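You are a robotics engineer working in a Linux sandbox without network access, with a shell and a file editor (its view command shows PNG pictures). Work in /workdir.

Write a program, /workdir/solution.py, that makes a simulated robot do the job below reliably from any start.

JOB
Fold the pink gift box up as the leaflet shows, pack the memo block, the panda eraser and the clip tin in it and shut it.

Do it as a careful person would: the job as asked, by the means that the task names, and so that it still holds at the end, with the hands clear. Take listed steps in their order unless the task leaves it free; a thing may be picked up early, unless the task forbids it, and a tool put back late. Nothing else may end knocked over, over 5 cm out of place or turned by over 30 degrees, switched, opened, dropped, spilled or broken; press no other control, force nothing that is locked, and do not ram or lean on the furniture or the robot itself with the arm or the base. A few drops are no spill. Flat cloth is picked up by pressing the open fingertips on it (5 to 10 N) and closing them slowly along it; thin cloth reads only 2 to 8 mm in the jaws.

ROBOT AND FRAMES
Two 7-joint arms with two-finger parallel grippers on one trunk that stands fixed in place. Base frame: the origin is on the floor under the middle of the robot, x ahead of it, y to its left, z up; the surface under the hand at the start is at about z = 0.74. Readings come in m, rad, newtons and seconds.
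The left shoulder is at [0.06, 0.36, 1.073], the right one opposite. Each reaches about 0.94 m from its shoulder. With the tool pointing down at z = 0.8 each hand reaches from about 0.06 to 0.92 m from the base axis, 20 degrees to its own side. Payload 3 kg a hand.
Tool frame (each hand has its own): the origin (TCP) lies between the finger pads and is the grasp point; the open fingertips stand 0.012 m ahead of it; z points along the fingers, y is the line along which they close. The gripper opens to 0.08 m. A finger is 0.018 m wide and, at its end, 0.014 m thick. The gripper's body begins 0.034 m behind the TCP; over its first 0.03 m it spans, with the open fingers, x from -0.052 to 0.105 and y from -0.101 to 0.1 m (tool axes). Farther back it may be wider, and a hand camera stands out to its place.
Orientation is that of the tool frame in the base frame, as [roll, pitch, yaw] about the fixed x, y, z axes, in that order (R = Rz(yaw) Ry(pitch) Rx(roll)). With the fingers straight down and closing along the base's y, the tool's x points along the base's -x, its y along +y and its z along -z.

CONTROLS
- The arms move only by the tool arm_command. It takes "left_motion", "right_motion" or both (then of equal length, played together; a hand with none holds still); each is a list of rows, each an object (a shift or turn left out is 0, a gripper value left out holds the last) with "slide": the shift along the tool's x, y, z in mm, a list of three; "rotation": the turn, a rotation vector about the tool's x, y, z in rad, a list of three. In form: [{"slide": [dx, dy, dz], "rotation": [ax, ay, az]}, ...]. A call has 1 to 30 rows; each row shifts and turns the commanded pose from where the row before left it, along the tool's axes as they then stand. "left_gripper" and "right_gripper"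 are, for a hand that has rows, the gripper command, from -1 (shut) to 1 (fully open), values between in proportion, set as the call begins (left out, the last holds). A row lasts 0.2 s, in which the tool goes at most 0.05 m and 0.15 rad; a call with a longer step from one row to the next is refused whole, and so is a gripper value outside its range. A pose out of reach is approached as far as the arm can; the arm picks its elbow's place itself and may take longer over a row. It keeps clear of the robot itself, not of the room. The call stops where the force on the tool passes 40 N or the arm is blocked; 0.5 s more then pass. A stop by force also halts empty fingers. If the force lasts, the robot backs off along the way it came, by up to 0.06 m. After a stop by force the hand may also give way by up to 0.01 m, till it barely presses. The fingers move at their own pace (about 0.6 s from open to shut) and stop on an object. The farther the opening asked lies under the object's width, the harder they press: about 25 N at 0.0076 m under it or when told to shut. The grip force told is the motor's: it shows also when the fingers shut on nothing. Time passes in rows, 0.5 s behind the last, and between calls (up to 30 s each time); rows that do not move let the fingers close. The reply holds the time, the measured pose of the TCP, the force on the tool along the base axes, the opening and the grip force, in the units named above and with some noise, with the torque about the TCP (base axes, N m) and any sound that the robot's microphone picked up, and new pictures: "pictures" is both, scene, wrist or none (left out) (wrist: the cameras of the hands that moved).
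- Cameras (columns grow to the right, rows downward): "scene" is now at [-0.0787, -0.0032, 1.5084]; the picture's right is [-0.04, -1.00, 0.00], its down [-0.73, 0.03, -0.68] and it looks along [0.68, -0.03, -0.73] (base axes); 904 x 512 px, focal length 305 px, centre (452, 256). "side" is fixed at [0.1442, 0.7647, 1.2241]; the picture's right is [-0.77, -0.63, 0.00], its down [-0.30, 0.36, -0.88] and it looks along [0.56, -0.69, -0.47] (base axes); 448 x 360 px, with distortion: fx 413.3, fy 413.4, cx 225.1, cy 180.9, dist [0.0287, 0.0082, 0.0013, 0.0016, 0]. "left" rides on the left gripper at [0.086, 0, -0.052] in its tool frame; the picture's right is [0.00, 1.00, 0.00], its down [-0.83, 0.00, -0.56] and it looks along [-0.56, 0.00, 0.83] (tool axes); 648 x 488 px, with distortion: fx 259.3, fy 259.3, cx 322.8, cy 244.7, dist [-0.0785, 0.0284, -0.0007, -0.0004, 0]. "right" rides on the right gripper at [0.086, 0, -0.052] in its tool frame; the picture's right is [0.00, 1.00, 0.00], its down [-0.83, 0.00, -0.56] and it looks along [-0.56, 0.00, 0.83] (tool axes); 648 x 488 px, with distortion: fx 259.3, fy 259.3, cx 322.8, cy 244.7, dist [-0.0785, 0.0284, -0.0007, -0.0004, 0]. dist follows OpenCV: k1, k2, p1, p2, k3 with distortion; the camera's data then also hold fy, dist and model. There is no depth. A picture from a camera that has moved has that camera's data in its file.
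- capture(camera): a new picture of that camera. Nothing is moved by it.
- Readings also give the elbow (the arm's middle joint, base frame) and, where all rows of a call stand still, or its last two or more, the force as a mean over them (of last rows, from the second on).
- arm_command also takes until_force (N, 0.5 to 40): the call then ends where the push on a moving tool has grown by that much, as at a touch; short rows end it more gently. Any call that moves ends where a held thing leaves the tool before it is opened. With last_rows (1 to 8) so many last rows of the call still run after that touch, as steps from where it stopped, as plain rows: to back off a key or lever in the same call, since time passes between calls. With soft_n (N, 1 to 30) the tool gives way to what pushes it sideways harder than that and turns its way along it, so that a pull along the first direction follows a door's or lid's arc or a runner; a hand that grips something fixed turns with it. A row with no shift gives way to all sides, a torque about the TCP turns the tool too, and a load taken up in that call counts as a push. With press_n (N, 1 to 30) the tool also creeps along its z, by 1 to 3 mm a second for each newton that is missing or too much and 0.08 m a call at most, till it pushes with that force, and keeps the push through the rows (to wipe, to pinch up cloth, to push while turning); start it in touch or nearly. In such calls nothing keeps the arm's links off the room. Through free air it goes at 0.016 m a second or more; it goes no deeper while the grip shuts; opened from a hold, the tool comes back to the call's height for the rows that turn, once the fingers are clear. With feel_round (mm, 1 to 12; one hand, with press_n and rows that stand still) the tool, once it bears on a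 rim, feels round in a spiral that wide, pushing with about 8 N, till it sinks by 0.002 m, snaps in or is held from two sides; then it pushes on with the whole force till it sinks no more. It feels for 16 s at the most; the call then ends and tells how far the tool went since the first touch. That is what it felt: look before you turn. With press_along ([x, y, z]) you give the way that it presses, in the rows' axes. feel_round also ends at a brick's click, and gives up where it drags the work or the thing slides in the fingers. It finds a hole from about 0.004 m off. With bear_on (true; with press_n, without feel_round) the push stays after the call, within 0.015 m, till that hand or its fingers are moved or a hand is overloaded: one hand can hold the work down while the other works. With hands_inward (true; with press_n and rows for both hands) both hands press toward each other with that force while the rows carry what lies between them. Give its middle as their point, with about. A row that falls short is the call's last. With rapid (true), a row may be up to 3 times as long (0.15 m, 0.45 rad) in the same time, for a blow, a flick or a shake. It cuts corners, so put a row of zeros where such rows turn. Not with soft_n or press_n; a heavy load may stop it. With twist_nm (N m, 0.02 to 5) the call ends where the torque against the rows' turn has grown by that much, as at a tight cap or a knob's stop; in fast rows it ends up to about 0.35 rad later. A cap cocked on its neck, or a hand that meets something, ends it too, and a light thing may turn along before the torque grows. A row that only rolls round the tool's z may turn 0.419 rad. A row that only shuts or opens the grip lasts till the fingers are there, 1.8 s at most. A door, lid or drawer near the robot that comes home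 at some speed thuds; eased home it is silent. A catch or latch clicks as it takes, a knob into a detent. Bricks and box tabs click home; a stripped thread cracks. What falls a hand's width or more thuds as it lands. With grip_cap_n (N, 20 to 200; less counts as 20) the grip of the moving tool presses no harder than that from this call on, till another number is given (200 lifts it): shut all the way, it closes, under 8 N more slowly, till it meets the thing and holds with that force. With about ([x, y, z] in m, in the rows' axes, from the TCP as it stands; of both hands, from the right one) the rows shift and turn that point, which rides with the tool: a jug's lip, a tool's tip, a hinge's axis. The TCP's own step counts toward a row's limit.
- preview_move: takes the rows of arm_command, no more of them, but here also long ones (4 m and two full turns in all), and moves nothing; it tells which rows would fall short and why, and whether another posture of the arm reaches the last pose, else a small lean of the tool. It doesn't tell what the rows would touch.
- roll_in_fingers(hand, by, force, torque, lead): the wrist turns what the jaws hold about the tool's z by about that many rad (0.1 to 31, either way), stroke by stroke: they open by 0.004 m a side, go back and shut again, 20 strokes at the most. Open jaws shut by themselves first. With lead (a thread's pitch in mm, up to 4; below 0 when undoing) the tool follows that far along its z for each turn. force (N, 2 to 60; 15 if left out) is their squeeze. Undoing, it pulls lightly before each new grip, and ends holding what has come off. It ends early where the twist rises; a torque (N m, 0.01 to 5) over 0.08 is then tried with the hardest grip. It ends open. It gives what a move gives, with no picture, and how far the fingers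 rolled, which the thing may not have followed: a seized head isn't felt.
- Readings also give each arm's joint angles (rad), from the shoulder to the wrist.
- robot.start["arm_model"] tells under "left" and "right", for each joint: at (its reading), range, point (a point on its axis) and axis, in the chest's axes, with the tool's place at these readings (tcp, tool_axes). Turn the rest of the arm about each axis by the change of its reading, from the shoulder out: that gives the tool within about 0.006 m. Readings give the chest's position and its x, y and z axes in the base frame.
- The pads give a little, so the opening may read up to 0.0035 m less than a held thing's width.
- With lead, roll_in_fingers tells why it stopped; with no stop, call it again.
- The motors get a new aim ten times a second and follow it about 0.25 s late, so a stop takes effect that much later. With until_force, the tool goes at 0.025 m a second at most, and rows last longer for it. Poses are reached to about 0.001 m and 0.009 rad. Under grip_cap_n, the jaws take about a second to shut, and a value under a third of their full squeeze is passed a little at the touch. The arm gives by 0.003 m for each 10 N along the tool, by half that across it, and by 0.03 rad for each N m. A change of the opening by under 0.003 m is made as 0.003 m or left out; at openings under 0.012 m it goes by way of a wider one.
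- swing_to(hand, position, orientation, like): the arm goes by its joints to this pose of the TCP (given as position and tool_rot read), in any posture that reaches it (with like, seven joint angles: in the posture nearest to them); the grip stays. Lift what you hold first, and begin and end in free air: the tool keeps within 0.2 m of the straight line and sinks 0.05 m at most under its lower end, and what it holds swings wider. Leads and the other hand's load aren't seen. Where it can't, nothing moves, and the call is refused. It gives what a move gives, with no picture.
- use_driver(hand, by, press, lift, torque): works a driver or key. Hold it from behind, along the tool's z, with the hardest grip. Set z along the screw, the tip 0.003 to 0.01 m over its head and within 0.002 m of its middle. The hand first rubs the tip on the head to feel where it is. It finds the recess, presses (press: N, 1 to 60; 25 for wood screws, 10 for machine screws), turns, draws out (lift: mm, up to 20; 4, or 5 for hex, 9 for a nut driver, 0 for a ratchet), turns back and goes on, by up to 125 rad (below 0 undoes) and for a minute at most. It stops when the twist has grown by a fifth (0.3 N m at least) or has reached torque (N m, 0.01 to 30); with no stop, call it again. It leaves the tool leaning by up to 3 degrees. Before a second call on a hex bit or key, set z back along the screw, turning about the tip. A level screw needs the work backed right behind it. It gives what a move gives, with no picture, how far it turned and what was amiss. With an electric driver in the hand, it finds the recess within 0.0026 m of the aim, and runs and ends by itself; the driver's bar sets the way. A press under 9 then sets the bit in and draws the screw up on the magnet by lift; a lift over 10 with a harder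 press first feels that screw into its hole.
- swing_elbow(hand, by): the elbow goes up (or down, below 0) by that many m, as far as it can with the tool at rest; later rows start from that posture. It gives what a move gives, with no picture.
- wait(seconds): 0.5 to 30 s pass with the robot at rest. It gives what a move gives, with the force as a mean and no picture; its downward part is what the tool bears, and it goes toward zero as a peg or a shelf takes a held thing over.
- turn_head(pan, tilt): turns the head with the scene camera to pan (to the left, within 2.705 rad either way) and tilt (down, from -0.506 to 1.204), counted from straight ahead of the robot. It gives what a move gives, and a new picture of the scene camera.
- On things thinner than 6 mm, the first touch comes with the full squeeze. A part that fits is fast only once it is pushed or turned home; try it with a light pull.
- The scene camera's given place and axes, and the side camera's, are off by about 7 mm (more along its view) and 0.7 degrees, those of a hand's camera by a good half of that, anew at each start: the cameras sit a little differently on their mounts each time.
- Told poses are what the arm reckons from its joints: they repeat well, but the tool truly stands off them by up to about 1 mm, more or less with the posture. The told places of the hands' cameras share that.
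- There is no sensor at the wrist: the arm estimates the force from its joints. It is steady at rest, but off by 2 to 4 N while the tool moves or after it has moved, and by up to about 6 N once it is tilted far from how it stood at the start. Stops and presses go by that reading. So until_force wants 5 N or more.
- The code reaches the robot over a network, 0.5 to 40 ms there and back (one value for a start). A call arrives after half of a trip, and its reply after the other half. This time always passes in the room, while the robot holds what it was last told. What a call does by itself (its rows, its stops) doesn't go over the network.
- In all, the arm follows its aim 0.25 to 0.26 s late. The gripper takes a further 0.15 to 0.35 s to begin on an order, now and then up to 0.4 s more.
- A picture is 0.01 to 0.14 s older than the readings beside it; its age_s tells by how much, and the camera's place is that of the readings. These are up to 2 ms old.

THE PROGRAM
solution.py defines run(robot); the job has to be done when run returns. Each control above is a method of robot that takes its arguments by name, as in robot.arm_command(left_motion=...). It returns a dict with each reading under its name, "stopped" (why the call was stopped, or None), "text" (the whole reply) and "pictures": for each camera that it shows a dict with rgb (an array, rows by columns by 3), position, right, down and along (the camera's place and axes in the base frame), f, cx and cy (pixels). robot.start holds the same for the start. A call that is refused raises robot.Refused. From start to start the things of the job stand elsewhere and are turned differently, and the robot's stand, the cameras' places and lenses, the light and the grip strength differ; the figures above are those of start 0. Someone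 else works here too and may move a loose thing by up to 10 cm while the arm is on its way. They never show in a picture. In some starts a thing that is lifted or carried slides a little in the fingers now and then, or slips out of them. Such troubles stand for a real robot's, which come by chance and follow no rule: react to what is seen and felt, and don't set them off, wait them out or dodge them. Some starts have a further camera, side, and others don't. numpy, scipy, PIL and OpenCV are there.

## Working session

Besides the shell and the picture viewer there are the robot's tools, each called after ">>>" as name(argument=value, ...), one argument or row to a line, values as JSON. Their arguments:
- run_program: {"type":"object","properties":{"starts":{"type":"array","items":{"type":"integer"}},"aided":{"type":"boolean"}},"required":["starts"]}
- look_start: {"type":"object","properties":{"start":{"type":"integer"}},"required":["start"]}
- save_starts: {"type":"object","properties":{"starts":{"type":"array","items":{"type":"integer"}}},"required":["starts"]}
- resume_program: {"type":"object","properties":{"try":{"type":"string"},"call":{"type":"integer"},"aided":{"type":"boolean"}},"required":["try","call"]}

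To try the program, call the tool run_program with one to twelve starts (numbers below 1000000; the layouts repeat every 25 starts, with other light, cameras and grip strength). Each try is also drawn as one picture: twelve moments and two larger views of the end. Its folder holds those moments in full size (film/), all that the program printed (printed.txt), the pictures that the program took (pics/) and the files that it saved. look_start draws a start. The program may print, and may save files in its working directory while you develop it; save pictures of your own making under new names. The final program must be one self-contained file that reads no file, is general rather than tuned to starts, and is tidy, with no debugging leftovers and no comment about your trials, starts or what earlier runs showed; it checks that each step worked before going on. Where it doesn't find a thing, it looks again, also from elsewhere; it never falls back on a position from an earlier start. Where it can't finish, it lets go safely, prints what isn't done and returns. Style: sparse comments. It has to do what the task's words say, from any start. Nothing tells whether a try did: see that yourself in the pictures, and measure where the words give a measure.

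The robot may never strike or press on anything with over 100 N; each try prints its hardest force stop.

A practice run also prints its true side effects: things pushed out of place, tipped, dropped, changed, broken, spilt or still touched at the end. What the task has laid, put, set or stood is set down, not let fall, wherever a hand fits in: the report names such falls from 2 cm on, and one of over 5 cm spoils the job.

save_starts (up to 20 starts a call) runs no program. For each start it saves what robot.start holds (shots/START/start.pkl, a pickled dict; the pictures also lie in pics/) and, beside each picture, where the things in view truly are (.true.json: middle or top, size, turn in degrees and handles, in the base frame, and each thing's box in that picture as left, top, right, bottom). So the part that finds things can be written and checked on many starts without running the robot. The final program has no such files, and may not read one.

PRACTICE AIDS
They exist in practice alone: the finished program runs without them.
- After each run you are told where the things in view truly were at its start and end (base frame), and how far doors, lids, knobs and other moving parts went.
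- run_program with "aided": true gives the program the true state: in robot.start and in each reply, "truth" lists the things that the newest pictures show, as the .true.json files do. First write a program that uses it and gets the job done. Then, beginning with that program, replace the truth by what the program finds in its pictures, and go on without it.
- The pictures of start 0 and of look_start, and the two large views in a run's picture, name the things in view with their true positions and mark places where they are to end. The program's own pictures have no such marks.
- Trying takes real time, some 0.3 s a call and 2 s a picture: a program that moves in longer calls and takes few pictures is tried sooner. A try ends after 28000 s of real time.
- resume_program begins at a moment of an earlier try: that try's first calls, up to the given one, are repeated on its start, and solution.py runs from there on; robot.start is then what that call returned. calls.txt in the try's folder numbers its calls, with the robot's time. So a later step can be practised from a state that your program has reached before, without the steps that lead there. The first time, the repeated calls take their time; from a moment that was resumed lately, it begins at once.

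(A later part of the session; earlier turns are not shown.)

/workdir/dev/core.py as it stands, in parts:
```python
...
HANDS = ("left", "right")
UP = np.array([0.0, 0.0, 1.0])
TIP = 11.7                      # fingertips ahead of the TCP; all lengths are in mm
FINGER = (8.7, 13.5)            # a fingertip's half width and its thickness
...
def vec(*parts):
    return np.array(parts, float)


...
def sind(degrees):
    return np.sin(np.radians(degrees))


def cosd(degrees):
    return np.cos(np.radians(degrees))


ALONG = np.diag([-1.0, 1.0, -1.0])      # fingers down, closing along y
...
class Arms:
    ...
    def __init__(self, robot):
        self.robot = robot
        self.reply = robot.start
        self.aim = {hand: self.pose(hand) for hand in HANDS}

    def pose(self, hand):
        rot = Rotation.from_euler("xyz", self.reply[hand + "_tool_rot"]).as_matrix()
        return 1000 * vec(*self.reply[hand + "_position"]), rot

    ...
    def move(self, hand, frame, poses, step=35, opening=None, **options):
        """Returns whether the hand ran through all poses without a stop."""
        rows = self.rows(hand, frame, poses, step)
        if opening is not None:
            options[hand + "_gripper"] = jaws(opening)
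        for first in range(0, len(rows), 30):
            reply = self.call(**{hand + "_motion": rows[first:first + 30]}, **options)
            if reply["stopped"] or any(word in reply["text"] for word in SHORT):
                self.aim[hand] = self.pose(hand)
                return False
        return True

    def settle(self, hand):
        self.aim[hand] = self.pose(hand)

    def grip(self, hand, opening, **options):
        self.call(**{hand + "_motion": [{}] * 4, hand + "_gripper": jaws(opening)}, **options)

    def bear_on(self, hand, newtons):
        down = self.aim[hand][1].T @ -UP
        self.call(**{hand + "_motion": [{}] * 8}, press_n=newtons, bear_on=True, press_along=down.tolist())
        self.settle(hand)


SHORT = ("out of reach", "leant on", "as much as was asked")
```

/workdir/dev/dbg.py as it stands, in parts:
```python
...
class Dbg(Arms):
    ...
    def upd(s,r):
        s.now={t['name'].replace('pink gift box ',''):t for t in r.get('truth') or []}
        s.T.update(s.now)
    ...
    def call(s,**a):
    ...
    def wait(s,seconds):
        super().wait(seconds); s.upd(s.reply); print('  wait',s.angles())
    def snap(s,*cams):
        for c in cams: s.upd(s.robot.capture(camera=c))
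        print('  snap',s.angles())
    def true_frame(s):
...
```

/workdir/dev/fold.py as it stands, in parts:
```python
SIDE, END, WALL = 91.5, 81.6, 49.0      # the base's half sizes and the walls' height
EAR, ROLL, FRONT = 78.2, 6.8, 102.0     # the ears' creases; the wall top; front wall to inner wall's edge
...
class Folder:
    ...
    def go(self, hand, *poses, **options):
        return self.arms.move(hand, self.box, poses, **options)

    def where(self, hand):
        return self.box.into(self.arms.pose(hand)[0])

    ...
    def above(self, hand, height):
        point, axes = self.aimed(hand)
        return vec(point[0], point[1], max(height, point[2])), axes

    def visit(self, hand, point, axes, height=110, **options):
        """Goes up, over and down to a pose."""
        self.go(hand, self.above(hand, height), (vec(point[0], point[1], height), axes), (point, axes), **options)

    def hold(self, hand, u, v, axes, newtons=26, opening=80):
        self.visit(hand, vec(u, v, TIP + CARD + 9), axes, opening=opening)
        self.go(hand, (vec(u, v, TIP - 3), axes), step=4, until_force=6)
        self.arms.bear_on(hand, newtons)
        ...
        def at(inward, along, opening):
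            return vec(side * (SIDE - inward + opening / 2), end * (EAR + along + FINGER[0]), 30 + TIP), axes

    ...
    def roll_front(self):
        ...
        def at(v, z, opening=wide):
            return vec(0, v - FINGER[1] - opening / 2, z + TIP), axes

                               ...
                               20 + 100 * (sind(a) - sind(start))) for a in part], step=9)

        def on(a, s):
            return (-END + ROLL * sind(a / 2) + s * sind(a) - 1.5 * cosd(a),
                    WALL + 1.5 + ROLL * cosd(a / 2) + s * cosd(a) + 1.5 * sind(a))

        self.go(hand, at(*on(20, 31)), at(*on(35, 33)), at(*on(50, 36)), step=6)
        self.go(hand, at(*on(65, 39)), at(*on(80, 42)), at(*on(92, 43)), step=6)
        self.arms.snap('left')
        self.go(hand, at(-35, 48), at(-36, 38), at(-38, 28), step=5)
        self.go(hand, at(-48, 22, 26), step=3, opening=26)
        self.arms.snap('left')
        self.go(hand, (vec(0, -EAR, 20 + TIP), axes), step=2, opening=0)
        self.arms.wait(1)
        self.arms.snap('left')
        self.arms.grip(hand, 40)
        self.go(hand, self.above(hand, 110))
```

```bash
cd /workdir && python3 - <<'E'
import re
s=open('dev/core.py').read()
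s=s.replace('''        self.aim = {hand: self.pose(hand) for hand in HANDS}
''','''        self.aim = {hand: self.pose(hand) for hand in HANDS}
        self.bearing = set()
''')
s=s.replace('''        self.settle(hand)


SHORT''','''        self.settle(hand)
        self.bearing.add(hand)

    def let_up(self, hand):
        """Ends a lasting press. Its depth is part of the robot's aim, so the aim is taken anew."""
        if hand in self.bearing:
            self.bearing.discard(hand)
            self.call(**{hand + "_motion": [{"slide": (self.aim[hand][1].T @ UP * 25).tolist()}, {}]})
            self.settle(hand)


SHORT''')
s=s.replace('''        rows = self.rows(hand, frame, poses, step)
''','''        self.let_up(hand)
        rows = self.rows(hand, frame, poses, step)
''')
open('dev/core.py','w').write(s)
s=open('dev/fold.py').read()
s=s.replace('''(point, axes), **options)
''','''(point, axes), **options)
        if np.linalg.norm(self.where(hand) - point) > 2.5:
            self.arms.settle(hand)
            self.go(hand, (point, axes))
''')
s=s[:s.index("        self.arms.snap('left')")]+'''        self.go(hand, at(-42, 57), at(-56, 56), step=4)
        self.arms.wait(4)
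        self.arms.snap('left')
        self.go(hand, at(-70, 80), at(-105, 100), at(-125, 88), step=12)

        def point(wall, top, inner, s):
            a, b = wall + top, wall + top + inner
            return (-END - WALL * cosd(wall) - ROLL * cosd(a) - s * cosd(b) - 1.5 * sind(b),
                    1.5 + WALL * sind(wall) + ROLL * sind(a) + s * sind(b) - 1.5 * cosd(b))

        self.go(hand, *[at(*point(*p, 40)) for p in ((55, 45, 0), (65, 54, 2), (75, 62, 5))], step=6)
        self.go(hand, *[at(*point(*p, 41)) for p in ((80, 72, 9), (83, 82, 13))], step=6)
        self.arms.snap('left')
        for p, w in (((84, 92, 25), 40), ((85, 95, 45), 40), ((86, 95, 62), 28), ((87, 93, 75), 18)):
            v, z = point(*p, 28)
            self.go(hand, at(v + FINGER[1], z, w), step=5, opening=w)
        self.arms.snap('left')
        self.go(hand, (vec(0, -EAR, 22 + TIP), axes), step=5, opening=0)
        self.arms.wait(1)
        self.arms.snap('left')
        self.arms.grip(hand, 40)
        self.go(hand, self.above(hand, 110))
'''
open('dev/fold.py','w').write(s)
E
cp dev/p.py dev/p_full.py
cat > dev/p.py <<'E'

def run(robot):
    a=Dbg(robot); a.upd(robot.start); f=Folder(a)
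    a.bearing.add('left')
    f.box=a.true_frame()
    f.go('right',(f.where('right')+20*UP,ALONG)); a.settle('right')
    f.roll_front()
    f.go('left',f.above('left',110))
    a.snap('right','side')
E
cat dev/core.py dev/dbg.py dev/fold.py dev/p.py > solution.py
```

```text
(no output)
```

>>> resume_program(
  try="021_start23",
  call=96,
  aided=true,
)

```text
start 23: the program ran to its end; ended at 255 s after 29 calls; force stops 5, the hardest at 46 N; side effects: none; picture: runs/022_start23/film.png
truly, at the start (base frame, m): pink gift box middle [0.714, 0.175, 0.741], turned 25.0 degrees; memo block middle [0.73, -0.17, 0.753], turned -26.0 degrees; pink gift box inside top [0.713, 0.176, 0.743], turned 25.0 degrees; panda eraser middle [0.769, -0.1, 0.752], turned -35.0 degrees; clip tin middle [0.687, -0.246, 0.753], turned -29.0 degrees; pink gift box left back ear middle [0.564, 0.221, 0.741], turned to 0.0 degrees (shut 90.0, open 0.0); pink gift box left lid wing middle [0.528, 0.32, 0.741], turned to 0.0 degrees (shut 90.0, open 0.0); pink gift box left side middle [0.609, 0.125, 0.741], turned to 0.0 degrees (shut 90.0, open 0.0); pink gift box back wall middle [0.669, 0.271, 0.741], turned to -0.0 degrees (shut 90.0, open 0.0); pink gift box lid middle [0.625, 0.362, 0.741], turned to -0.0 degrees (shut 90.0, open 0.0); pink gift box left front ear middle [0.655, 0.028, 0.741], turned to -0.0 degrees (shut 90.0, open 0.0); pink gift box lid flap middle [0.584, 0.45, 0.741], turned to 0.0 degrees (shut 90.0, open 0.0); blue present tray middle [0.726, -0.177, 0.746], turned -119.0 degrees; pink gift box front wall middle [0.759, 0.079, 0.741], turned to -0.0 degrees (shut 90.0, open 0.0); pink gift box right back ear middle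 [0.774, 0.32, 0.741], turned to 0.0 degrees (shut 90.0, open 0.0); pink gift box right lid wing middle [0.72, 0.41, 0.741], turned to 0.0 degrees (shut 90.0, open 0.0)
truly, at the end (base frame, m): pink gift box middle [0.615, 0.206, 0.742], turned 1.0 degrees; memo block middle [0.73, -0.17, 0.753], turned -26.0 degrees; pink gift box inside top [0.615, 0.207, 0.743], turned 1.0 degrees; panda eraser middle [0.769, -0.1, 0.752], turned -35.0 degrees; clip tin middle [0.687, -0.246, 0.753], turned -29.0 degrees; pink gift box inner wall middle [0.617, 0.105, 0.811], turned to 5.7 degrees (shut 90.0, open 0.0); pink gift box wall top middle [0.618, 0.096, 0.785], turned to 48.3 degrees (shut 90.0, open 0.0); pink gift box front wall middle [0.617, 0.11, 0.762], turned to 54.7 degrees (shut 90.0, open 0.0); pink gift box left front ear middle [0.55, 0.127, 0.771], turned to 93.4 degrees (shut 90.0, open 0.0); pink gift box right front ear middle [0.684, 0.129, 0.771], turned to 90.8 degrees (shut 90.0, open 0.0); pink gift box lid middle [0.61, 0.413, 0.741], turned to 0.0 degrees (shut 90.0, open 0.0); pink gift box back wall middle [0.612, 0.312, 0.742], turned to -0.0 degrees (shut 90.0, open 0.0); pink gift box right back ear middle [0.682, 0.285, 0.77], turned to 90.6 degrees (shut 90.0, open 0.0); pink gift box left side middle [0.519, 0.203, 0.766], turned to 79.3 degrees (shut 90.0, open 0.0); pink gift box right side middle [0.711, 0.208, 0.766], turned to 80.1 degrees (shut 90.0, open 0.0); pink gift box left back ear middle [0.544, 0.281, 0.771], turned to 92.7 degrees (shut 90.0, open 0.0)
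truly, parts that move: pink gift box left back ear turns from 90 (shut) to 0 (open) degrees: 0 at the start, -0.2 to 158.3 on the way, 92.7 at the end; pink gift box left lid wing turns from 90 (shut) to 0 (open) degrees: 0 at the start, 0 to 0 on the way, -0 at the end; pink gift box left side turns from 90 (shut) to 0 (open) degrees: 0 at the start, -1.4 to 134.5 on the way, 79.3 at the end; pink gift box back wall turns from 90 (shut) to 0 (open) degrees: -0 at the start, -4.4 to 0.6 on the way, -0 at the end; pink gift box lid turns from 90 (shut) to 0 (open) degrees: -0 at the start, -0.2 to 3.4 on the way, 0 at the end; pink gift box left front ear turns from 90 (shut) to 0 (open) degrees: -0 at the start, -0.4 to 158.7 on the way, 93.4 at the end; pink gift box lid flap turns from 90 (shut) to 0 (open) degrees: 0 at the start, 0 to 0.1 on the way, 0.1 at the end; pink gift box front wall turns from 90 (shut) to 0 (open) degrees: -0 at the start, -0.5 to 104.3 on the way, 54.7 at the end
0.5 -0.3  3.4]  F [-2 -5 10] w39 | [1 1 1] 0  wt=52 iw=12 fw=104 lfe=146 rfe=150 ls=70 
9 r [  0.7 -85.7  73.7] e[0.7 3.8 6. ]  F [-1  4 11] w41 | [1 1 1] 0  wt=67 iw=12 fw=85 lfe=120 rfe=120 rbe=91 
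  wait wt=68 iw=12 fw=85 lfe=120 rfe=120 rbe=91
  snap wt=68 iw=12 fw=85 lfe=120 rfe=120 rbe=91
10 r [   0.1 -158.1   99.7]   F [1 1 1] w40 | [1 1 2] 0  iw=2 wt=38 fw=55 lfe=93 rfe=91 rbe=91 
11 r [  0.9 -92.5  92.2]   F [0 1 4] w40 | [1 0 2] 0  iw=4 wt=52 fw=82 lfe=93 rfe=93 rbe=91 
12 r [  0.4 -71.9  71.5] e[0.4 1.7 5. ]  F [0 1 9] w40 | [1 0 1] 0  wt=66 iw=11 fw=93 lfe=120 rfe=118 ls=81 
  snap wt=66 iw=11 fw=93 lfe=120 rfe=118 ls=81
13 r [  0.8 -70.8  68.7] e[ 0.8  2.5 14.9] ea2 F [-6 -6 26] w39 | [1 0 1] 0  wt=64 iw=17 fw=94 lfe=120 rfe=119 ls=82 
14 r [  2.7 -71.6  69.4] e[ 2.7  6.6 26.1] ea3 F [ 3 -2  5] w40 | [3 1 1] 0  wt=65 iw=15 fw=93 lfe=116 rfe=112 ls=82 stopped in row 3 (right hand): the force on the tool passed its limit at 42 N (the readings are from after the stop); the commanded pose is now the measured one
15 r [  3.7 -71.2  64.1] e[ 3.7  6.9 26.4]  F [ 0 -1  5] w28 | [4 1 1] 0  wt=87 iw=12 fw=84 lfe=105 rfe=100 ls=89 stopped in row 7 (right hand): the force on the tool passed its limit at 44 N (the readings are from after the stop); the commanded pose is now the measured one
16 r [  5.3 -70.1  65.1] e[ 5.3  7.5 29.6]  F [ 1 -1  6] w18 | [5 2 1] 0  wt=81 iw=11 fw=88 lfe=104 rfe=100 ls=88 stopped in row 6 (right hand): the force on the tool passed its limit at 46 N (the readings are from after the stop); the commanded pose is now the measured one
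  snap wt=81 iw=11 fw=88 lfe=104 rfe=100 ls=88
17 r [  6.3 -71.   65.6] e[ 6.3  7.2 31.9]  F [2 0 8] w0 | [6 5 1] 0  wt=82 iw=8 fw=88 lfe=98 rfe=94 rbe=91 stopped in row 7 (right hand): the force on the tool passed its limit at 46 N (the readings are from after the stop); the commanded pose is now the measured one
  wait wt=82 iw=8 fw=88 lfe=98 rfe=94 rbe=91
  snap wt=82 iw=8 fw=88 lfe=98 rfe=94 rbe=91
18 r [  6.6 -71.6  66.1]   F [ 1 -2  3] w39 | [6 9 1] 0  wt=77 iw=10 fw=91 lfe=100 rfe=98 rbe=91 
19 r [  5.9 -71.  107.7] e[-0.4  0.  -2.3]  F [ 0 -1  0] w40 | [6 9 1] 0  iw=6 wt=48 fw=55 lfe=93 rfe=91 rbe=91 
20 l [ 10.4 188.8  39.4] e[ 2.  -1.3 24.1]  F [1 1 0] w80 | [6 9 2] 0  iw=6 wt=48 fw=55 lfe=93 rfe=91 rbe=91 lbe=93 
21 l [  8.4 191.  110.3]   F [ 2  0 -2] w80 | [6 9 2] 0  iw=6 wt=48 fw=55 lfe=93 rfe=91 rbe=91 ls=79 rs=80 lbe=93 
  snap iw=6 wt=48 fw=55 lfe=93 rfe=91 rbe=91 ls=79 rs=80 lbe=93
```

```bash
cd /workdir && ls && ls runs | tail -30 && cat dev/core.py && cat dev/dbg.py
```

```text
dev
pics
runs
shots
solution.py
start0
003_start0
004_start0
005_start0
006_start0
007_start0
008_start0
009_start0
010_start0
011_start0
012_start0
013_start0
014_start0
015_start0
016_start0
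017_start0
018_start0
019_start0
020_start23
021_start11
021_start23
022_start23
import numpy as np
import cv2
from scipy.spatial.transform import Rotation

HANDS = ("left", "right")
UP = np.array([0.0, 0.0, 1.0])
TIP = 11.7                      # fingertips ahead of the TCP; all lengths are in mm
FINGER = (8.7, 13.5)            # a fingertip's half width and its thickness
CARD = 3.0


def vec(*parts):
    return np.array(parts, float)


def turn(axis, degrees):
    return Rotation.from_rotvec(np.radians(degrees) * np.asarray(axis, float)).as_matrix()


def rx(degrees):
    return turn((1, 0, 0), degrees)


def ry(degrees):
    return turn((0, 1, 0), degrees)


def rz(degrees):
    return turn((0, 0, 1), degrees)


def sind(degrees):
    return np.sin(np.radians(degrees))


def cosd(degrees):
    return np.cos(np.radians(degrees))


ALONG = np.diag([-1.0, 1.0, -1.0])      # fingers down, closing along y
ACROSS = {"left": rz(-90) @ ALONG, "right": rz(90) @ ALONG}     # closing along x, camera outward


def jaws(opening):
    return float(np.clip(opening / 40 - 1, -1, 1))


class Failed(Exception):
    pass


class Frame:
    """A place on the table and a heading."""

    def __init__(self, x, y, z, yaw):
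        self.origin, self.yaw, self.axes = vec(x, y, z), yaw, rz(yaw)

    def out(self, point):
        return self.origin + self.axes @ np.asarray(point, float)

    def into(self, point):
        return self.axes.T @ (np.asarray(point, float) - self.origin)


class Arms:
    """Moves the hands through poses given in a frame."""

    def __init__(self, robot):
        self.robot = robot
        self.reply = robot.start
        self.aim = {hand: self.pose(hand) for hand in HANDS}
        self.bearing = set()

    def pose(self, hand):
        rot = Rotation.from_euler("xyz", self.reply[hand + "_tool_rot"]).as_matrix()
        return 1000 * vec(*self.reply[hand + "_position"]), rot

    def force(self, hand):
        return vec(*self.reply[hand + "_force"])

    def opening(self, hand):
        return 1000 * self.reply[hand + "_gripper_width"]

    def call(self, **arguments):
        self.reply = self.robot.arm_command(**arguments)
        return self.reply

    def wait(self, seconds):
        self.reply = self.robot.wait(seconds=seconds)

    def rows(self, hand, frame, poses, step):
        start, rot = self.aim[hand]
        rows = []
        for point, axes in poses:
            end, goal = frame.out(point), frame.axes @ axes
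            twist = Rotation.from_matrix(rot.T @ goal).as_rotvec()
            count = int(np.ceil(max(1, np.linalg.norm(end - start) / step, np.linalg.norm(twist) / 0.12)))
            for i in range(count):
                now = rot @ Rotation.from_rotvec(twist * i / count).as_matrix()
                rows.append({"slide": (now.T @ (end - start) / count).tolist(),
                             "rotation": (twist / count).tolist()})
            start, rot = end, goal
        self.aim[hand] = start, rot
        return rows

    def move(self, hand, frame, poses, step=35, opening=None, **options):
        """Returns whether the hand ran through all poses without a stop."""
        self.let_up(hand)
        rows = self.rows(hand, frame, poses, step)
        if opening is not None:
            options[hand + "_gripper"] = jaws(opening)
        for first in range(0, len(rows), 30):
            reply = self.call(**{hand + "_motion": rows[first:first + 30]}, **options)
            if reply["stopped"] or any(word in reply["text"] for word in SHORT):
                self.aim[hand] = self.pose(hand)
                return False
        return True

    def settle(self, hand):
        self.aim[hand] = self.pose(hand)

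    def grip(self, hand, opening, **options):
        self.call(**{hand + "_motion": [{}] * 4, hand + "_gripper": jaws(opening)}, **options)

    def bear_on(self, hand, newtons):
        down = self.aim[hand][1].T @ -UP
        self.call(**{hand + "_motion": [{}] * 8}, press_n=newtons, bear_on=True, press_along=down.tolist())
        self.settle(hand)
        self.bearing.add(hand)

    def let_up(self, hand):
        """Ends a lasting press. Its depth is part of the robot's aim, so the aim is taken anew."""
        if hand in self.bearing:
            self.bearing.discard(hand)
            self.call(**{hand + "_motion": [{"slide": (self.aim[hand][1].T @ UP * 25).tolist()}, {}]})
            self.settle(hand)


SHORT = ("out of reach", "leant on", "as much as was asked")

np.set_printoptions(precision=1,suppress=True,linewidth=200)
import time as _t
class Dbg(Arms):
    T={}; frame=Frame(0,0,740,0); quiet=False; seen=set(); n=0
    def upd(s,r):
        s.now={t['name'].replace('pink gift box ',''):t for t in r.get('truth') or []}
        s.T.update(s.now)
    def angles(s):
        return ' '.join(''.join(w[0] for w in n.split())+'=%.0f'%t['now'] for n,t in s.now.items() if 'now' in t and abs(t['now'])>0.5)
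    def call(s,**a):
        r=super().call(**a); s.upd(r); s.n+=1
        extra=[l for l in r['text'].split('\n') if not l.startswith(('time','chest','head pan','stops so')) and 'joints allow' not in l and 'still pressing' not in l and 'mean force' not in l and l.split(':')[0] not in s.robot.start]
        extra=' '.join(extra)
        if 'as much as was asked' in extra: extra='TOUCH'
        elif extra in s.seen: extra=extra[:25]
        s.seen.add(extra)
        F=s.frame; b=s.now.get('pink gift box')
        for h in HANDS:
            if h+'_motion' in a:
                q,Q=s.pose(h); p,R=s.aim[h]; e=F.axes.T@(q-p); ea=np.degrees(Rotation.from_matrix(R.T@Q).magnitude())
                print(s.n,h[0],F.into(q).round(1),'e%s'%e if abs(e).max()>1.5 else '','ea%.0f'%ea if ea>1.5 else '','F',(F.axes.T@s.force(h)).round().astype(int),'w%.0f'%s.opening(h),'|',b and F.into(vec(*b['centre'])*1000).round().astype(int),b and '%.0f'%(b['yaw']-F.yaw),b and b['tilt'] or '',s.angles(),extra[:260])
        return r
    def wait(s,seconds):
        super().wait(seconds); s.upd(s.reply); print('  wait',s.angles())
    def snap(s,*cams):
        for c in cams: s.upd(s.robot.capture(camera=c))
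        print('  snap',s.angles())
    def true_frame(s):
        K={'pink gift box':(0,0),'right side':(91.5,0),'left side':(-91.5,0),'front wall':(0,-81.6),'back wall':(0,81.6)}
        g=lambda n:abs(s.now[n]['now'])<1 if n in s.now else False
        if g('back wall'): K['lid']=(0,130.6)
        if g('back wall') and g('lid'): K['lid flap']=(0,283.6)
        if g('front wall'): K['wall top']=(0,-130.5)
        P=[(K[n],(t.get('pivot') or t['centre'])[:2]) for n,t in s.now.items() if n in K]
        a=np.array([p[0] for p in P],float); b=1000*np.array([p[1] for p in P])
        a0,b0=a.mean(0),b.mean(0); za=(a-a0)@[1,1j]; zb=(b-b0)@[1,1j]; yaw=np.degrees(np.angle((zb*za.conj()).sum()))
        o=b0-rz(yaw)[:2,:2]@a0; s.frame=Frame(*o,740,yaw); print('frame',o,'%.1f'%yaw,len(P),'t=%.0f'%s.reply['time'])
        return s.frame
```

```bash
cd /workdir && cat dev/fold.py && cat dev/p_full.py && echo ------- && cat dev/p.py && cat dev/m.py
```

```text
SIDE, END, WALL = 91.5, 81.6, 49.0      # the base's half sizes and the walls' height
EAR, ROLL, FRONT = 78.2, 6.8, 102.0     # the ears' creases; the wall top; front wall to inner wall's edge
U, V = vec(1, 0, 0), vec(0, 1, 0)


class Folder:
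    def __init__(self, arms):
        self.arms = arms
        self.box = None

    def go(self, hand, *poses, **options):
        return self.arms.move(hand, self.box, poses, **options)

    def where(self, hand):
        return self.box.into(self.arms.pose(hand)[0])

    def aimed(self, hand):
        point, rot = self.arms.aim[hand]
        return self.box.into(point), self.box.axes.T @ rot

    def above(self, hand, height):
        point, axes = self.aimed(hand)
        return vec(point[0], point[1], max(height, point[2])), axes

    def visit(self, hand, point, axes, height=110, **options):
        """Goes up, over and down to a pose."""
        self.go(hand, self.above(hand, height), (vec(point[0], point[1], height), axes), (point, axes), **options)
        if np.linalg.norm(self.where(hand) - point) > 2.5:
            self.arms.settle(hand)
            self.go(hand, (point, axes))

    def hold(self, hand, u, v, axes, newtons=26, opening=80):
        self.visit(hand, vec(u, v, TIP + CARD + 9), axes, opening=opening)
        self.go(hand, (vec(u, v, TIP - 3), axes), step=4, until_force=6)
        self.arms.bear_on(hand, newtons)

    def pusher(self, hinge, out, axes):
        """The pose for a fingertip whose leading lower edge is so far out from a crease and so high."""
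        half = abs(axes[:, 0] @ out) * FINGER[0] + abs(axes[:, 1] @ out) * FINGER[1]
        return lambda reach, height: (hinge + out * (reach + half) + UP * (height + TIP), axes)

    def pry(self, hand, hinge, out, length, axes, angle=50, preload=5):
        """Lifts a flat panel by its edge, far enough that it stays off the table."""
        tip = self.pusher(hinge, out, axes)
        self.visit(hand, *tip(length + 7, 7), opening=0)
        self.go(hand, tip(length + 7, -6), step=3, until_force=6)
        low = self.where(hand)[2] - TIP
        self.arms.settle(hand)
        self.go(hand, tip(length + 7, low + 0.5))
        self.go(hand, tip(length - 12, low + 0.5), step=2, until_force=6)
        edge = (self.where(hand) - tip(0, 0)[0]) @ out
        print('edge at %.1f low %.1f' % (edge, low))
        shift = edge - length - preload
        self.go(hand, tip(edge + 2, low + 0.5), tip(edge + 2, low - 1), tip(edge - preload, low - 1), step=4)
        for part in np.array_split(np.linspace(0, angle, 13)[1:], 3):
            self.go(hand, *[tip(length * cosd(a) + shift, low + length * sind(a)) for a in part], step=0.09 * length)
        self.arms.wait(1)
        self.go(hand, tip(length + 8, 0.55 * length), step=8)

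    def bend(self, hand, hinge, out, length, axes, angle, dwell):
        tip = self.pusher(hinge, out, axes)
        below = 9

        def on(a):
            if a <= 90:
                return tip(length * cosd(a) + 1.5 * sind(a) - 3, 1.5 - 1.5 * cosd(a) + length * sind(a) - below)
            radius = length - below
            return tip(radius * cosd(a) + 1.5 * sind(a) - 3, 1.5 - 1.5 * cosd(a) + radius * sind(a))

        self.visit(hand, *tip(length + 6, on(18)[0][2] - TIP), opening=0)
        for part in np.array_split(np.linspace(18, angle, 18), 2):
            self.go(hand, *[on(a) for a in part], step=7)
        self.arms.wait(dwell)
        self.go(hand, on((angle + 95) / 2), on(95), tip(22, length - below), step=15)

    def tuck_ear(self, hand, side, end, axes):
        """Ploughs an ear round with one finger while the other backs the side wall."""
        def at(inward, along, opening):
            return vec(side * (SIDE - inward + opening / 2), end * (EAR + along + FINGER[0]), 30 + TIP), axes

        wide = 34
        self.visit(hand, *at(-32, 36, wide), opening=wide)
        self.go(hand, at(-14, 36, wide), at(4, 32, wide), at(16, 20, wide), step=7)
        self.go(hand, at(22, 4, wide), at(22, -20, wide), step=7)
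        self.go(hand, at(18, -38, 20), step=4, opening=20)
        self.arms.wait(5)
        self.go(hand, at(22, -20, wide), at(22, 12, wide), step=10, opening=wide)

    def roll_front(self):
        hand, axes, wide = "right", ALONG, 40

        def at(v, z, opening=wide):
            return vec(0, v - FINGER[1] - opening / 2, z + TIP), axes

        self.visit(hand, *at(-END - FRONT - 5, 20), opening=wide)
        self.go(hand, at(-END - FRONT + 30, 20), step=3, until_force=5)
        edge = -END - (self.where(hand)[1] + FINGER[1] + wide / 2)
        print('edge', edge)
        start = 20
        for part in np.array_split(np.linspace(start, 92, 15), 3):
            self.go(hand, *[at(-END - 100 * cosd(a) + (100 * cosd(start) - edge) * (92 - a) / 72 + 2,
                               20 + 100 * (sind(a) - sind(start))) for a in part], step=9)

        def on(a, s):
            return (-END + ROLL * sind(a / 2) + s * sind(a) - 1.5 * cosd(a),
                    WALL + 1.5 + ROLL * cosd(a / 2) + s * cosd(a) + 1.5 * sind(a))

        self.go(hand, at(*on(20, 31)), at(*on(35, 33)), at(*on(50, 36)), step=6)
        self.go(hand, at(*on(65, 39)), at(*on(80, 42)), at(*on(92, 43)), step=6)
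        self.go(hand, at(-42, 57), at(-56, 56), step=4)
        self.arms.wait(4)
        self.arms.snap('left')
        self.go(hand, at(-70, 80), at(-105, 100), at(-125, 88), step=12)

        def point(wall, top, inner, s):
            a, b = wall + top, wall + top + inner
            return (-END - WALL * cosd(wall) - ROLL * cosd(a) - s * cosd(b) - 1.5 * sind(b),
                    1.5 + WALL * sind(wall) + ROLL * sind(a) + s * sind(b) - 1.5 * cosd(b))

        self.go(hand, *[at(*point(*p, 40)) for p in ((55, 45, 0), (65, 54, 2), (75, 62, 5))], step=6)
        self.go(hand, *[at(*point(*p, 41)) for p in ((80, 72, 9), (83, 82, 13))], step=6)
        self.arms.snap('left')
        for p, w in (((84, 92, 25), 40), ((85, 95, 45), 40), ((86, 95, 62), 28), ((87, 93, 75), 18)):
            v, z = point(*p, 28)
            self.go(hand, at(v + FINGER[1], z, w), step=5, opening=w)
        self.arms.snap('left')
        self.go(hand, (vec(0, -EAR, 22 + TIP), axes), step=5, opening=0)
        self.arms.wait(1)
        self.arms.snap('left')
        self.arms.grip(hand, 40)
        self.go(hand, self.above(hand, 110))

EDGE={(591,111): 438, (642,247): 502, (497,73): 350, (714,175): 534}
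def run(robot):
    a=Dbg(robot); a.upd(robot.start); f=Folder(a)
    f.box=a.true_frame()
    edge=min(EDGE.items(),key=lambda k:np.linalg.norm(f.box.origin[:2]-k[0]))[1]
    t=a.T['blue present tray']; left=t['centre'][1]*1000+135*abs(sind(t['yaw']))+60*abs(cosd(t['yaw']))
    L=ACROSS['left']; R=ACROSS['right']
    goal=Frame(np.clip(560,edge+62,edge+150),max(180,left+222),740,0); print('goal',goal.origin)
    for i,(dz,step) in enumerate(((7,4),(9,6),(7,4))):
        f.visit('left',vec(0,50,24),L,opening=80)
        f.go('left',(vec(0,50,5),L),step=4,until_force=6)
        z=f.where('left')[2]-dz
        f.go('left',(vec(0,50,z),L))
        yaw=f.box.yaw; o=f.box.origin; n=int(max(np.linalg.norm(goal.origin-o),abs(yaw)*1.5)/step)+1
        f.box=goal; a.frame=goal
        f.go('left',*[(goal.into(o)*(1-s)+rz(yaw*(1-s))@vec(0,50,z),rz(yaw*(1-s))@L) for s in np.linspace(0,1,n+1)[1:]])
        f.go('left',(vec(0,50,60),L))
        f.box=a.true_frame()
        if np.linalg.norm(goal.origin-f.box.origin)<10 and abs(f.box.yaw)<4: break
    f.go('left',(vec(100,100,120),L))
    f.hold('right',10,-66,rx(18)@R)
    for s in (1,-1):
        f.pry('left',vec(s*SIDE,55,0),s*U,WALL,L)
    f.hold('right',10,-160,R)
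    f.box=a.true_frame()
    for s in (-1,1):
        f.bend('left',vec(s*SIDE,0,0),s*U,WALL,L,136,7)
    f.box=a.true_frame()
    for s in (1,-1):
        f.tuck_ear('left',s,1,L)
    f.hold('left',10,170,L)
    f.box=a.true_frame()
    for s in (1,-1):
        f.tuck_ear('right',s,-1,rx(12)@R)
    f.visit('right',vec(0,-210,110),ALONG)
    f.hold('left',0,45,rx(-12)@ALONG,opening=0)
    f.box=a.true_frame()
    f.pry('right',vec(0,-END,0),-V,FRONT,ALONG,52)
    f.hold('left',10,190,L)
    f.box=a.true_frame()
    f.roll_front()
    f.go('left',f.above('left',110))
    a.snap('right','side')
-------

def run(robot):
    a=Dbg(robot); a.upd(robot.start); f=Folder(a)
    a.bearing.add('left')
    f.box=a.true_frame()
    f.go('right',(f.where('right')+20*UP,ALONG)); a.settle('right')
    f.roll_front()
    f.go('left',f.above('left',110))
    a.snap('right','side')
import sys,glob,cv2,numpy as np
# m.py run cols scale names...
run=glob.glob(f'runs/*{int(sys.argv[1]):03d}_*')[0]; cols=int(sys.argv[2]); sc=float(sys.argv[3])
fs=[]
for p in sys.argv[4:] or ['*']: fs+=sorted(glob.glob(f'{run}/pics/*{p}*.png'))
fs=[f for f in fs if '/000_' not in f]
ims=[]
for f in fs:
    im=cv2.imread(f)
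    if 'left' in f or 'right' in f: im=cv2.rotate(im,cv2.ROTATE_180)
    if 'scene' in f: im=im[90:370,260:632]
    im=cv2.resize(im,(int(648*sc),int(488*sc)),interpolation=cv2.INTER_AREA if sc<1 else cv2.INTER_CUBIC)
    cv2.putText(im,f.split('/')[-1][:-4],(3,14),0,.5,(255,0,0),1); ims.append(im)
while len(ims)%cols: ims.append(ims[0]*0)
cv2.imwrite('pics/a.png',np.vstack([np.hstack(ims[i:i+cols]) for i in range(0,len(ims),cols)]))
```

```bash
cd /workdir && ls pics runs/022_start23 runs/022_start23/pics runs/022_start23/film && cat runs/022_start23/printed.txt
```

```text
pics:
a.png
all_left.png
all_scene.png
rect0.png
rect1.png
rect2.png
rect3.png

runs/022_start23:
calls.txt
film
film.png
pics
printed.txt
solution.py

runs/022_start23/film:
00_0s.png
01_19s.png
02_38s.png
03_54s.png
04_70s.png
05_94s.png
06_110s.png
07_136s.png
08_160s.png
09_190s.png
10_225s.png
11_255s.png

runs/022_start23/pics:
137_left.json
137_left.png
142_left.json
142_left.png
147_left.json
147_left.png
150_left.json
150_left.png
156_right.json
156_right.png
157_side.json
157_side.png
frame [608.9 197.4] 0.8 5 t=211
1 r [  -1.9 -206.4   88.1]   F [ 0  0 -1] w0 | [0 0 2] 0  fw=17 rbe=91 lbe=93 rfe=91 
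2 r [  -0.  -222.    32.1]   F [0 1 2] w40 | [0 0 2] 0  fw=17 rbe=91 lbe=93 rfe=91 
3 r [  -0.3 -214.    31.7] e[ -0.3 -26.9   0. ]  F [-1 -1  2] w40 | [0 0 2] 0  fw=17 rbe=91 lbe=93 rfe=91 TOUCH
edge 98.8841528290026
4 r [   1.  -194.8   64.4] e[ 1.  -2.2  1.9]  F [-3 -5  4] w38 | [1 1 2] 0  iw=6 wt=7 fw=32 rbe=91 lbe=93 rfe=91 
5 r [   1.3 -155.6   91.4] e[ 1.3 -0.5  2.3]  F [ 3 -1  2] w40 | [1 1 2] 0  iw=10 wt=11 fw=57 rfe=91 lfe=93 rbe=91 
6 r [   0.5 -109.3   97.8]   F [ 1 -2  3] w40 | [1 1 2] 0  iw=6 wt=7 fw=90 lfe=93 rfe=91 rbe=91 
7 r [  0.3 -86.1  93.3]   F [-1 -4  3] w39 | [1 1 2] 0 1 iw=12 wt=15 fw=101 bw=1 lfe=134 rfe=147 rbe=91 
8 r [  0.5 -67.5  70.3] e[ 0.5 -0.3  3.4]  F [-2 -5 10] w39 | [1 1 1] 0  wt=52 iw=12 fw=104 lfe=146 rfe=150 ls=70 
9 r [  0.7 -85.7  73.7] e[0.7 3.8 6. ]  F [-1  4 11] w41 | [1 1 1] 0  wt=67 iw=12 fw=85 lfe=120 rfe=120 rbe=91 
  wait wt=68 iw=12 fw=85 lfe=120 rfe=120 rbe=91
  snap wt=68 iw=12 fw=85 lfe=120 rfe=120 rbe=91
10 r [   0.1 -158.1   99.7]   F [1 1 1] w40 | [1 1 2] 0  iw=2 wt=38 fw=55 lfe=93 rfe=91 rbe=91 
11 r [  0.9 -92.5  92.2]   F [0 1 4] w40 | [1 0 2] 0  iw=4 wt=52 fw=82 lfe=93 rfe=93 rbe=91 
12 r [  0.4 -71.9  71.5] e[0.4 1.7 5. ]  F [0 1 9] w40 | [1 0 1] 0  wt=66 iw=11 fw=93 lfe=120 rfe=118 ls=81 
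  snap wt=66 iw=11 fw=93 lfe=120 rfe=118 ls=81
13 r [  0.8 -70.8  68.7] e[ 0.8  2.5 14.9] ea2 F [-6 -6 26] w39 | [1 0 1] 0  wt=64 iw=17 fw=94 lfe=120 rfe=119 ls=82 
14 r [  2.7 -71.6  69.4] e[ 2.7  6.6 26.1] ea3 F [ 3 -2  5] w40 | [3 1 1] 0  wt=65 iw=15 fw=93 lfe=116 rfe=112 ls=82 stopped in row 3 (right hand): the force on the tool passed its limit at 42 N (the readings are from after the stop); the commanded pose is now the measured one
15 r [  3.7 -71.2  64.1] e[ 3.7  6.9 26.4]  F [ 0 -1  5] w28 | [4 1 1] 0  wt=87 iw=12 fw=84 lfe=105 rfe=100 ls=89 stopped in row 7 (right hand): the force on the tool passed its limit at 44 N (the readings are from after the stop); the commanded pose is now the measured one
16 r [  5.3 -70.1  65.1] e[ 5.3  7.5 29.6]  F [ 1 -1  6] w18 | [5 2 1] 0  wt=81 iw=11 fw=88 lfe=104 rfe=100 ls=88 stopped in row 6 (right hand): the force on the tool passed its limit at 46 N (the readings are from after the stop); the commanded pose is now the measured one
  snap wt=81 iw=11 fw=88 lfe=104 rfe=100 ls=88
17 r [  6.3 -71.   65.6] e[ 6.3  7.2 31.9]  F [2 0 8] w0 | [6 5 1] 0  wt=82 iw=8 fw=88 lfe=98 rfe=94 rbe=91 stopped in row 7 (right hand): the force on the tool passed its limit at 46 N (the readings are from after the stop); the commanded pose is now the measured one
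  wait wt=82 iw=8 fw=88 lfe=98 rfe=94 rbe=91
  snap wt=82 iw=8 fw=88 lfe=98 rfe=94 rbe=91
18 r [  6.6 -71.6  66.1]   F [ 1 -2  3] w39 | [6 9 1] 0  wt=77 iw=10 fw=91 lfe=100 rfe=98 rbe=91 
19 r [  5.9 -71.  107.7] e[-0.4  0.  -2.3]  F [ 0 -1  0] w40 | [6 9 1] 0  iw=6 wt=48 fw=55 lfe=93 rfe=91 rbe=91 
20 l [ 10.4 188.8  39.4] e[ 2.  -1.3 24.1]  F [1 1 0] w80 | [6 9 2] 0  iw=6 wt=48 fw=55 lfe=93 rfe=91 rbe=91 lbe=93 
21 l [  8.4 191.  110.3]   F [ 2  0 -2] w80 | [6 9 2] 0  iw=6 wt=48 fw=55 lfe=93 rfe=91 rbe=91 ls=79 rs=80 lbe=93 
  snap iw=6 wt=48 fw=55 lfe=93 rfe=91 rbe=91 ls=79 rs=80 lbe=93
```

```bash
cd /workdir && python dev/m.py 22 3 0.8 && ls start0/pics
```

```text
000_left.json
000_left.png
000_right.json
000_right.png
000_scene.json
000_scene.png
000_side.json
000_side.png
```

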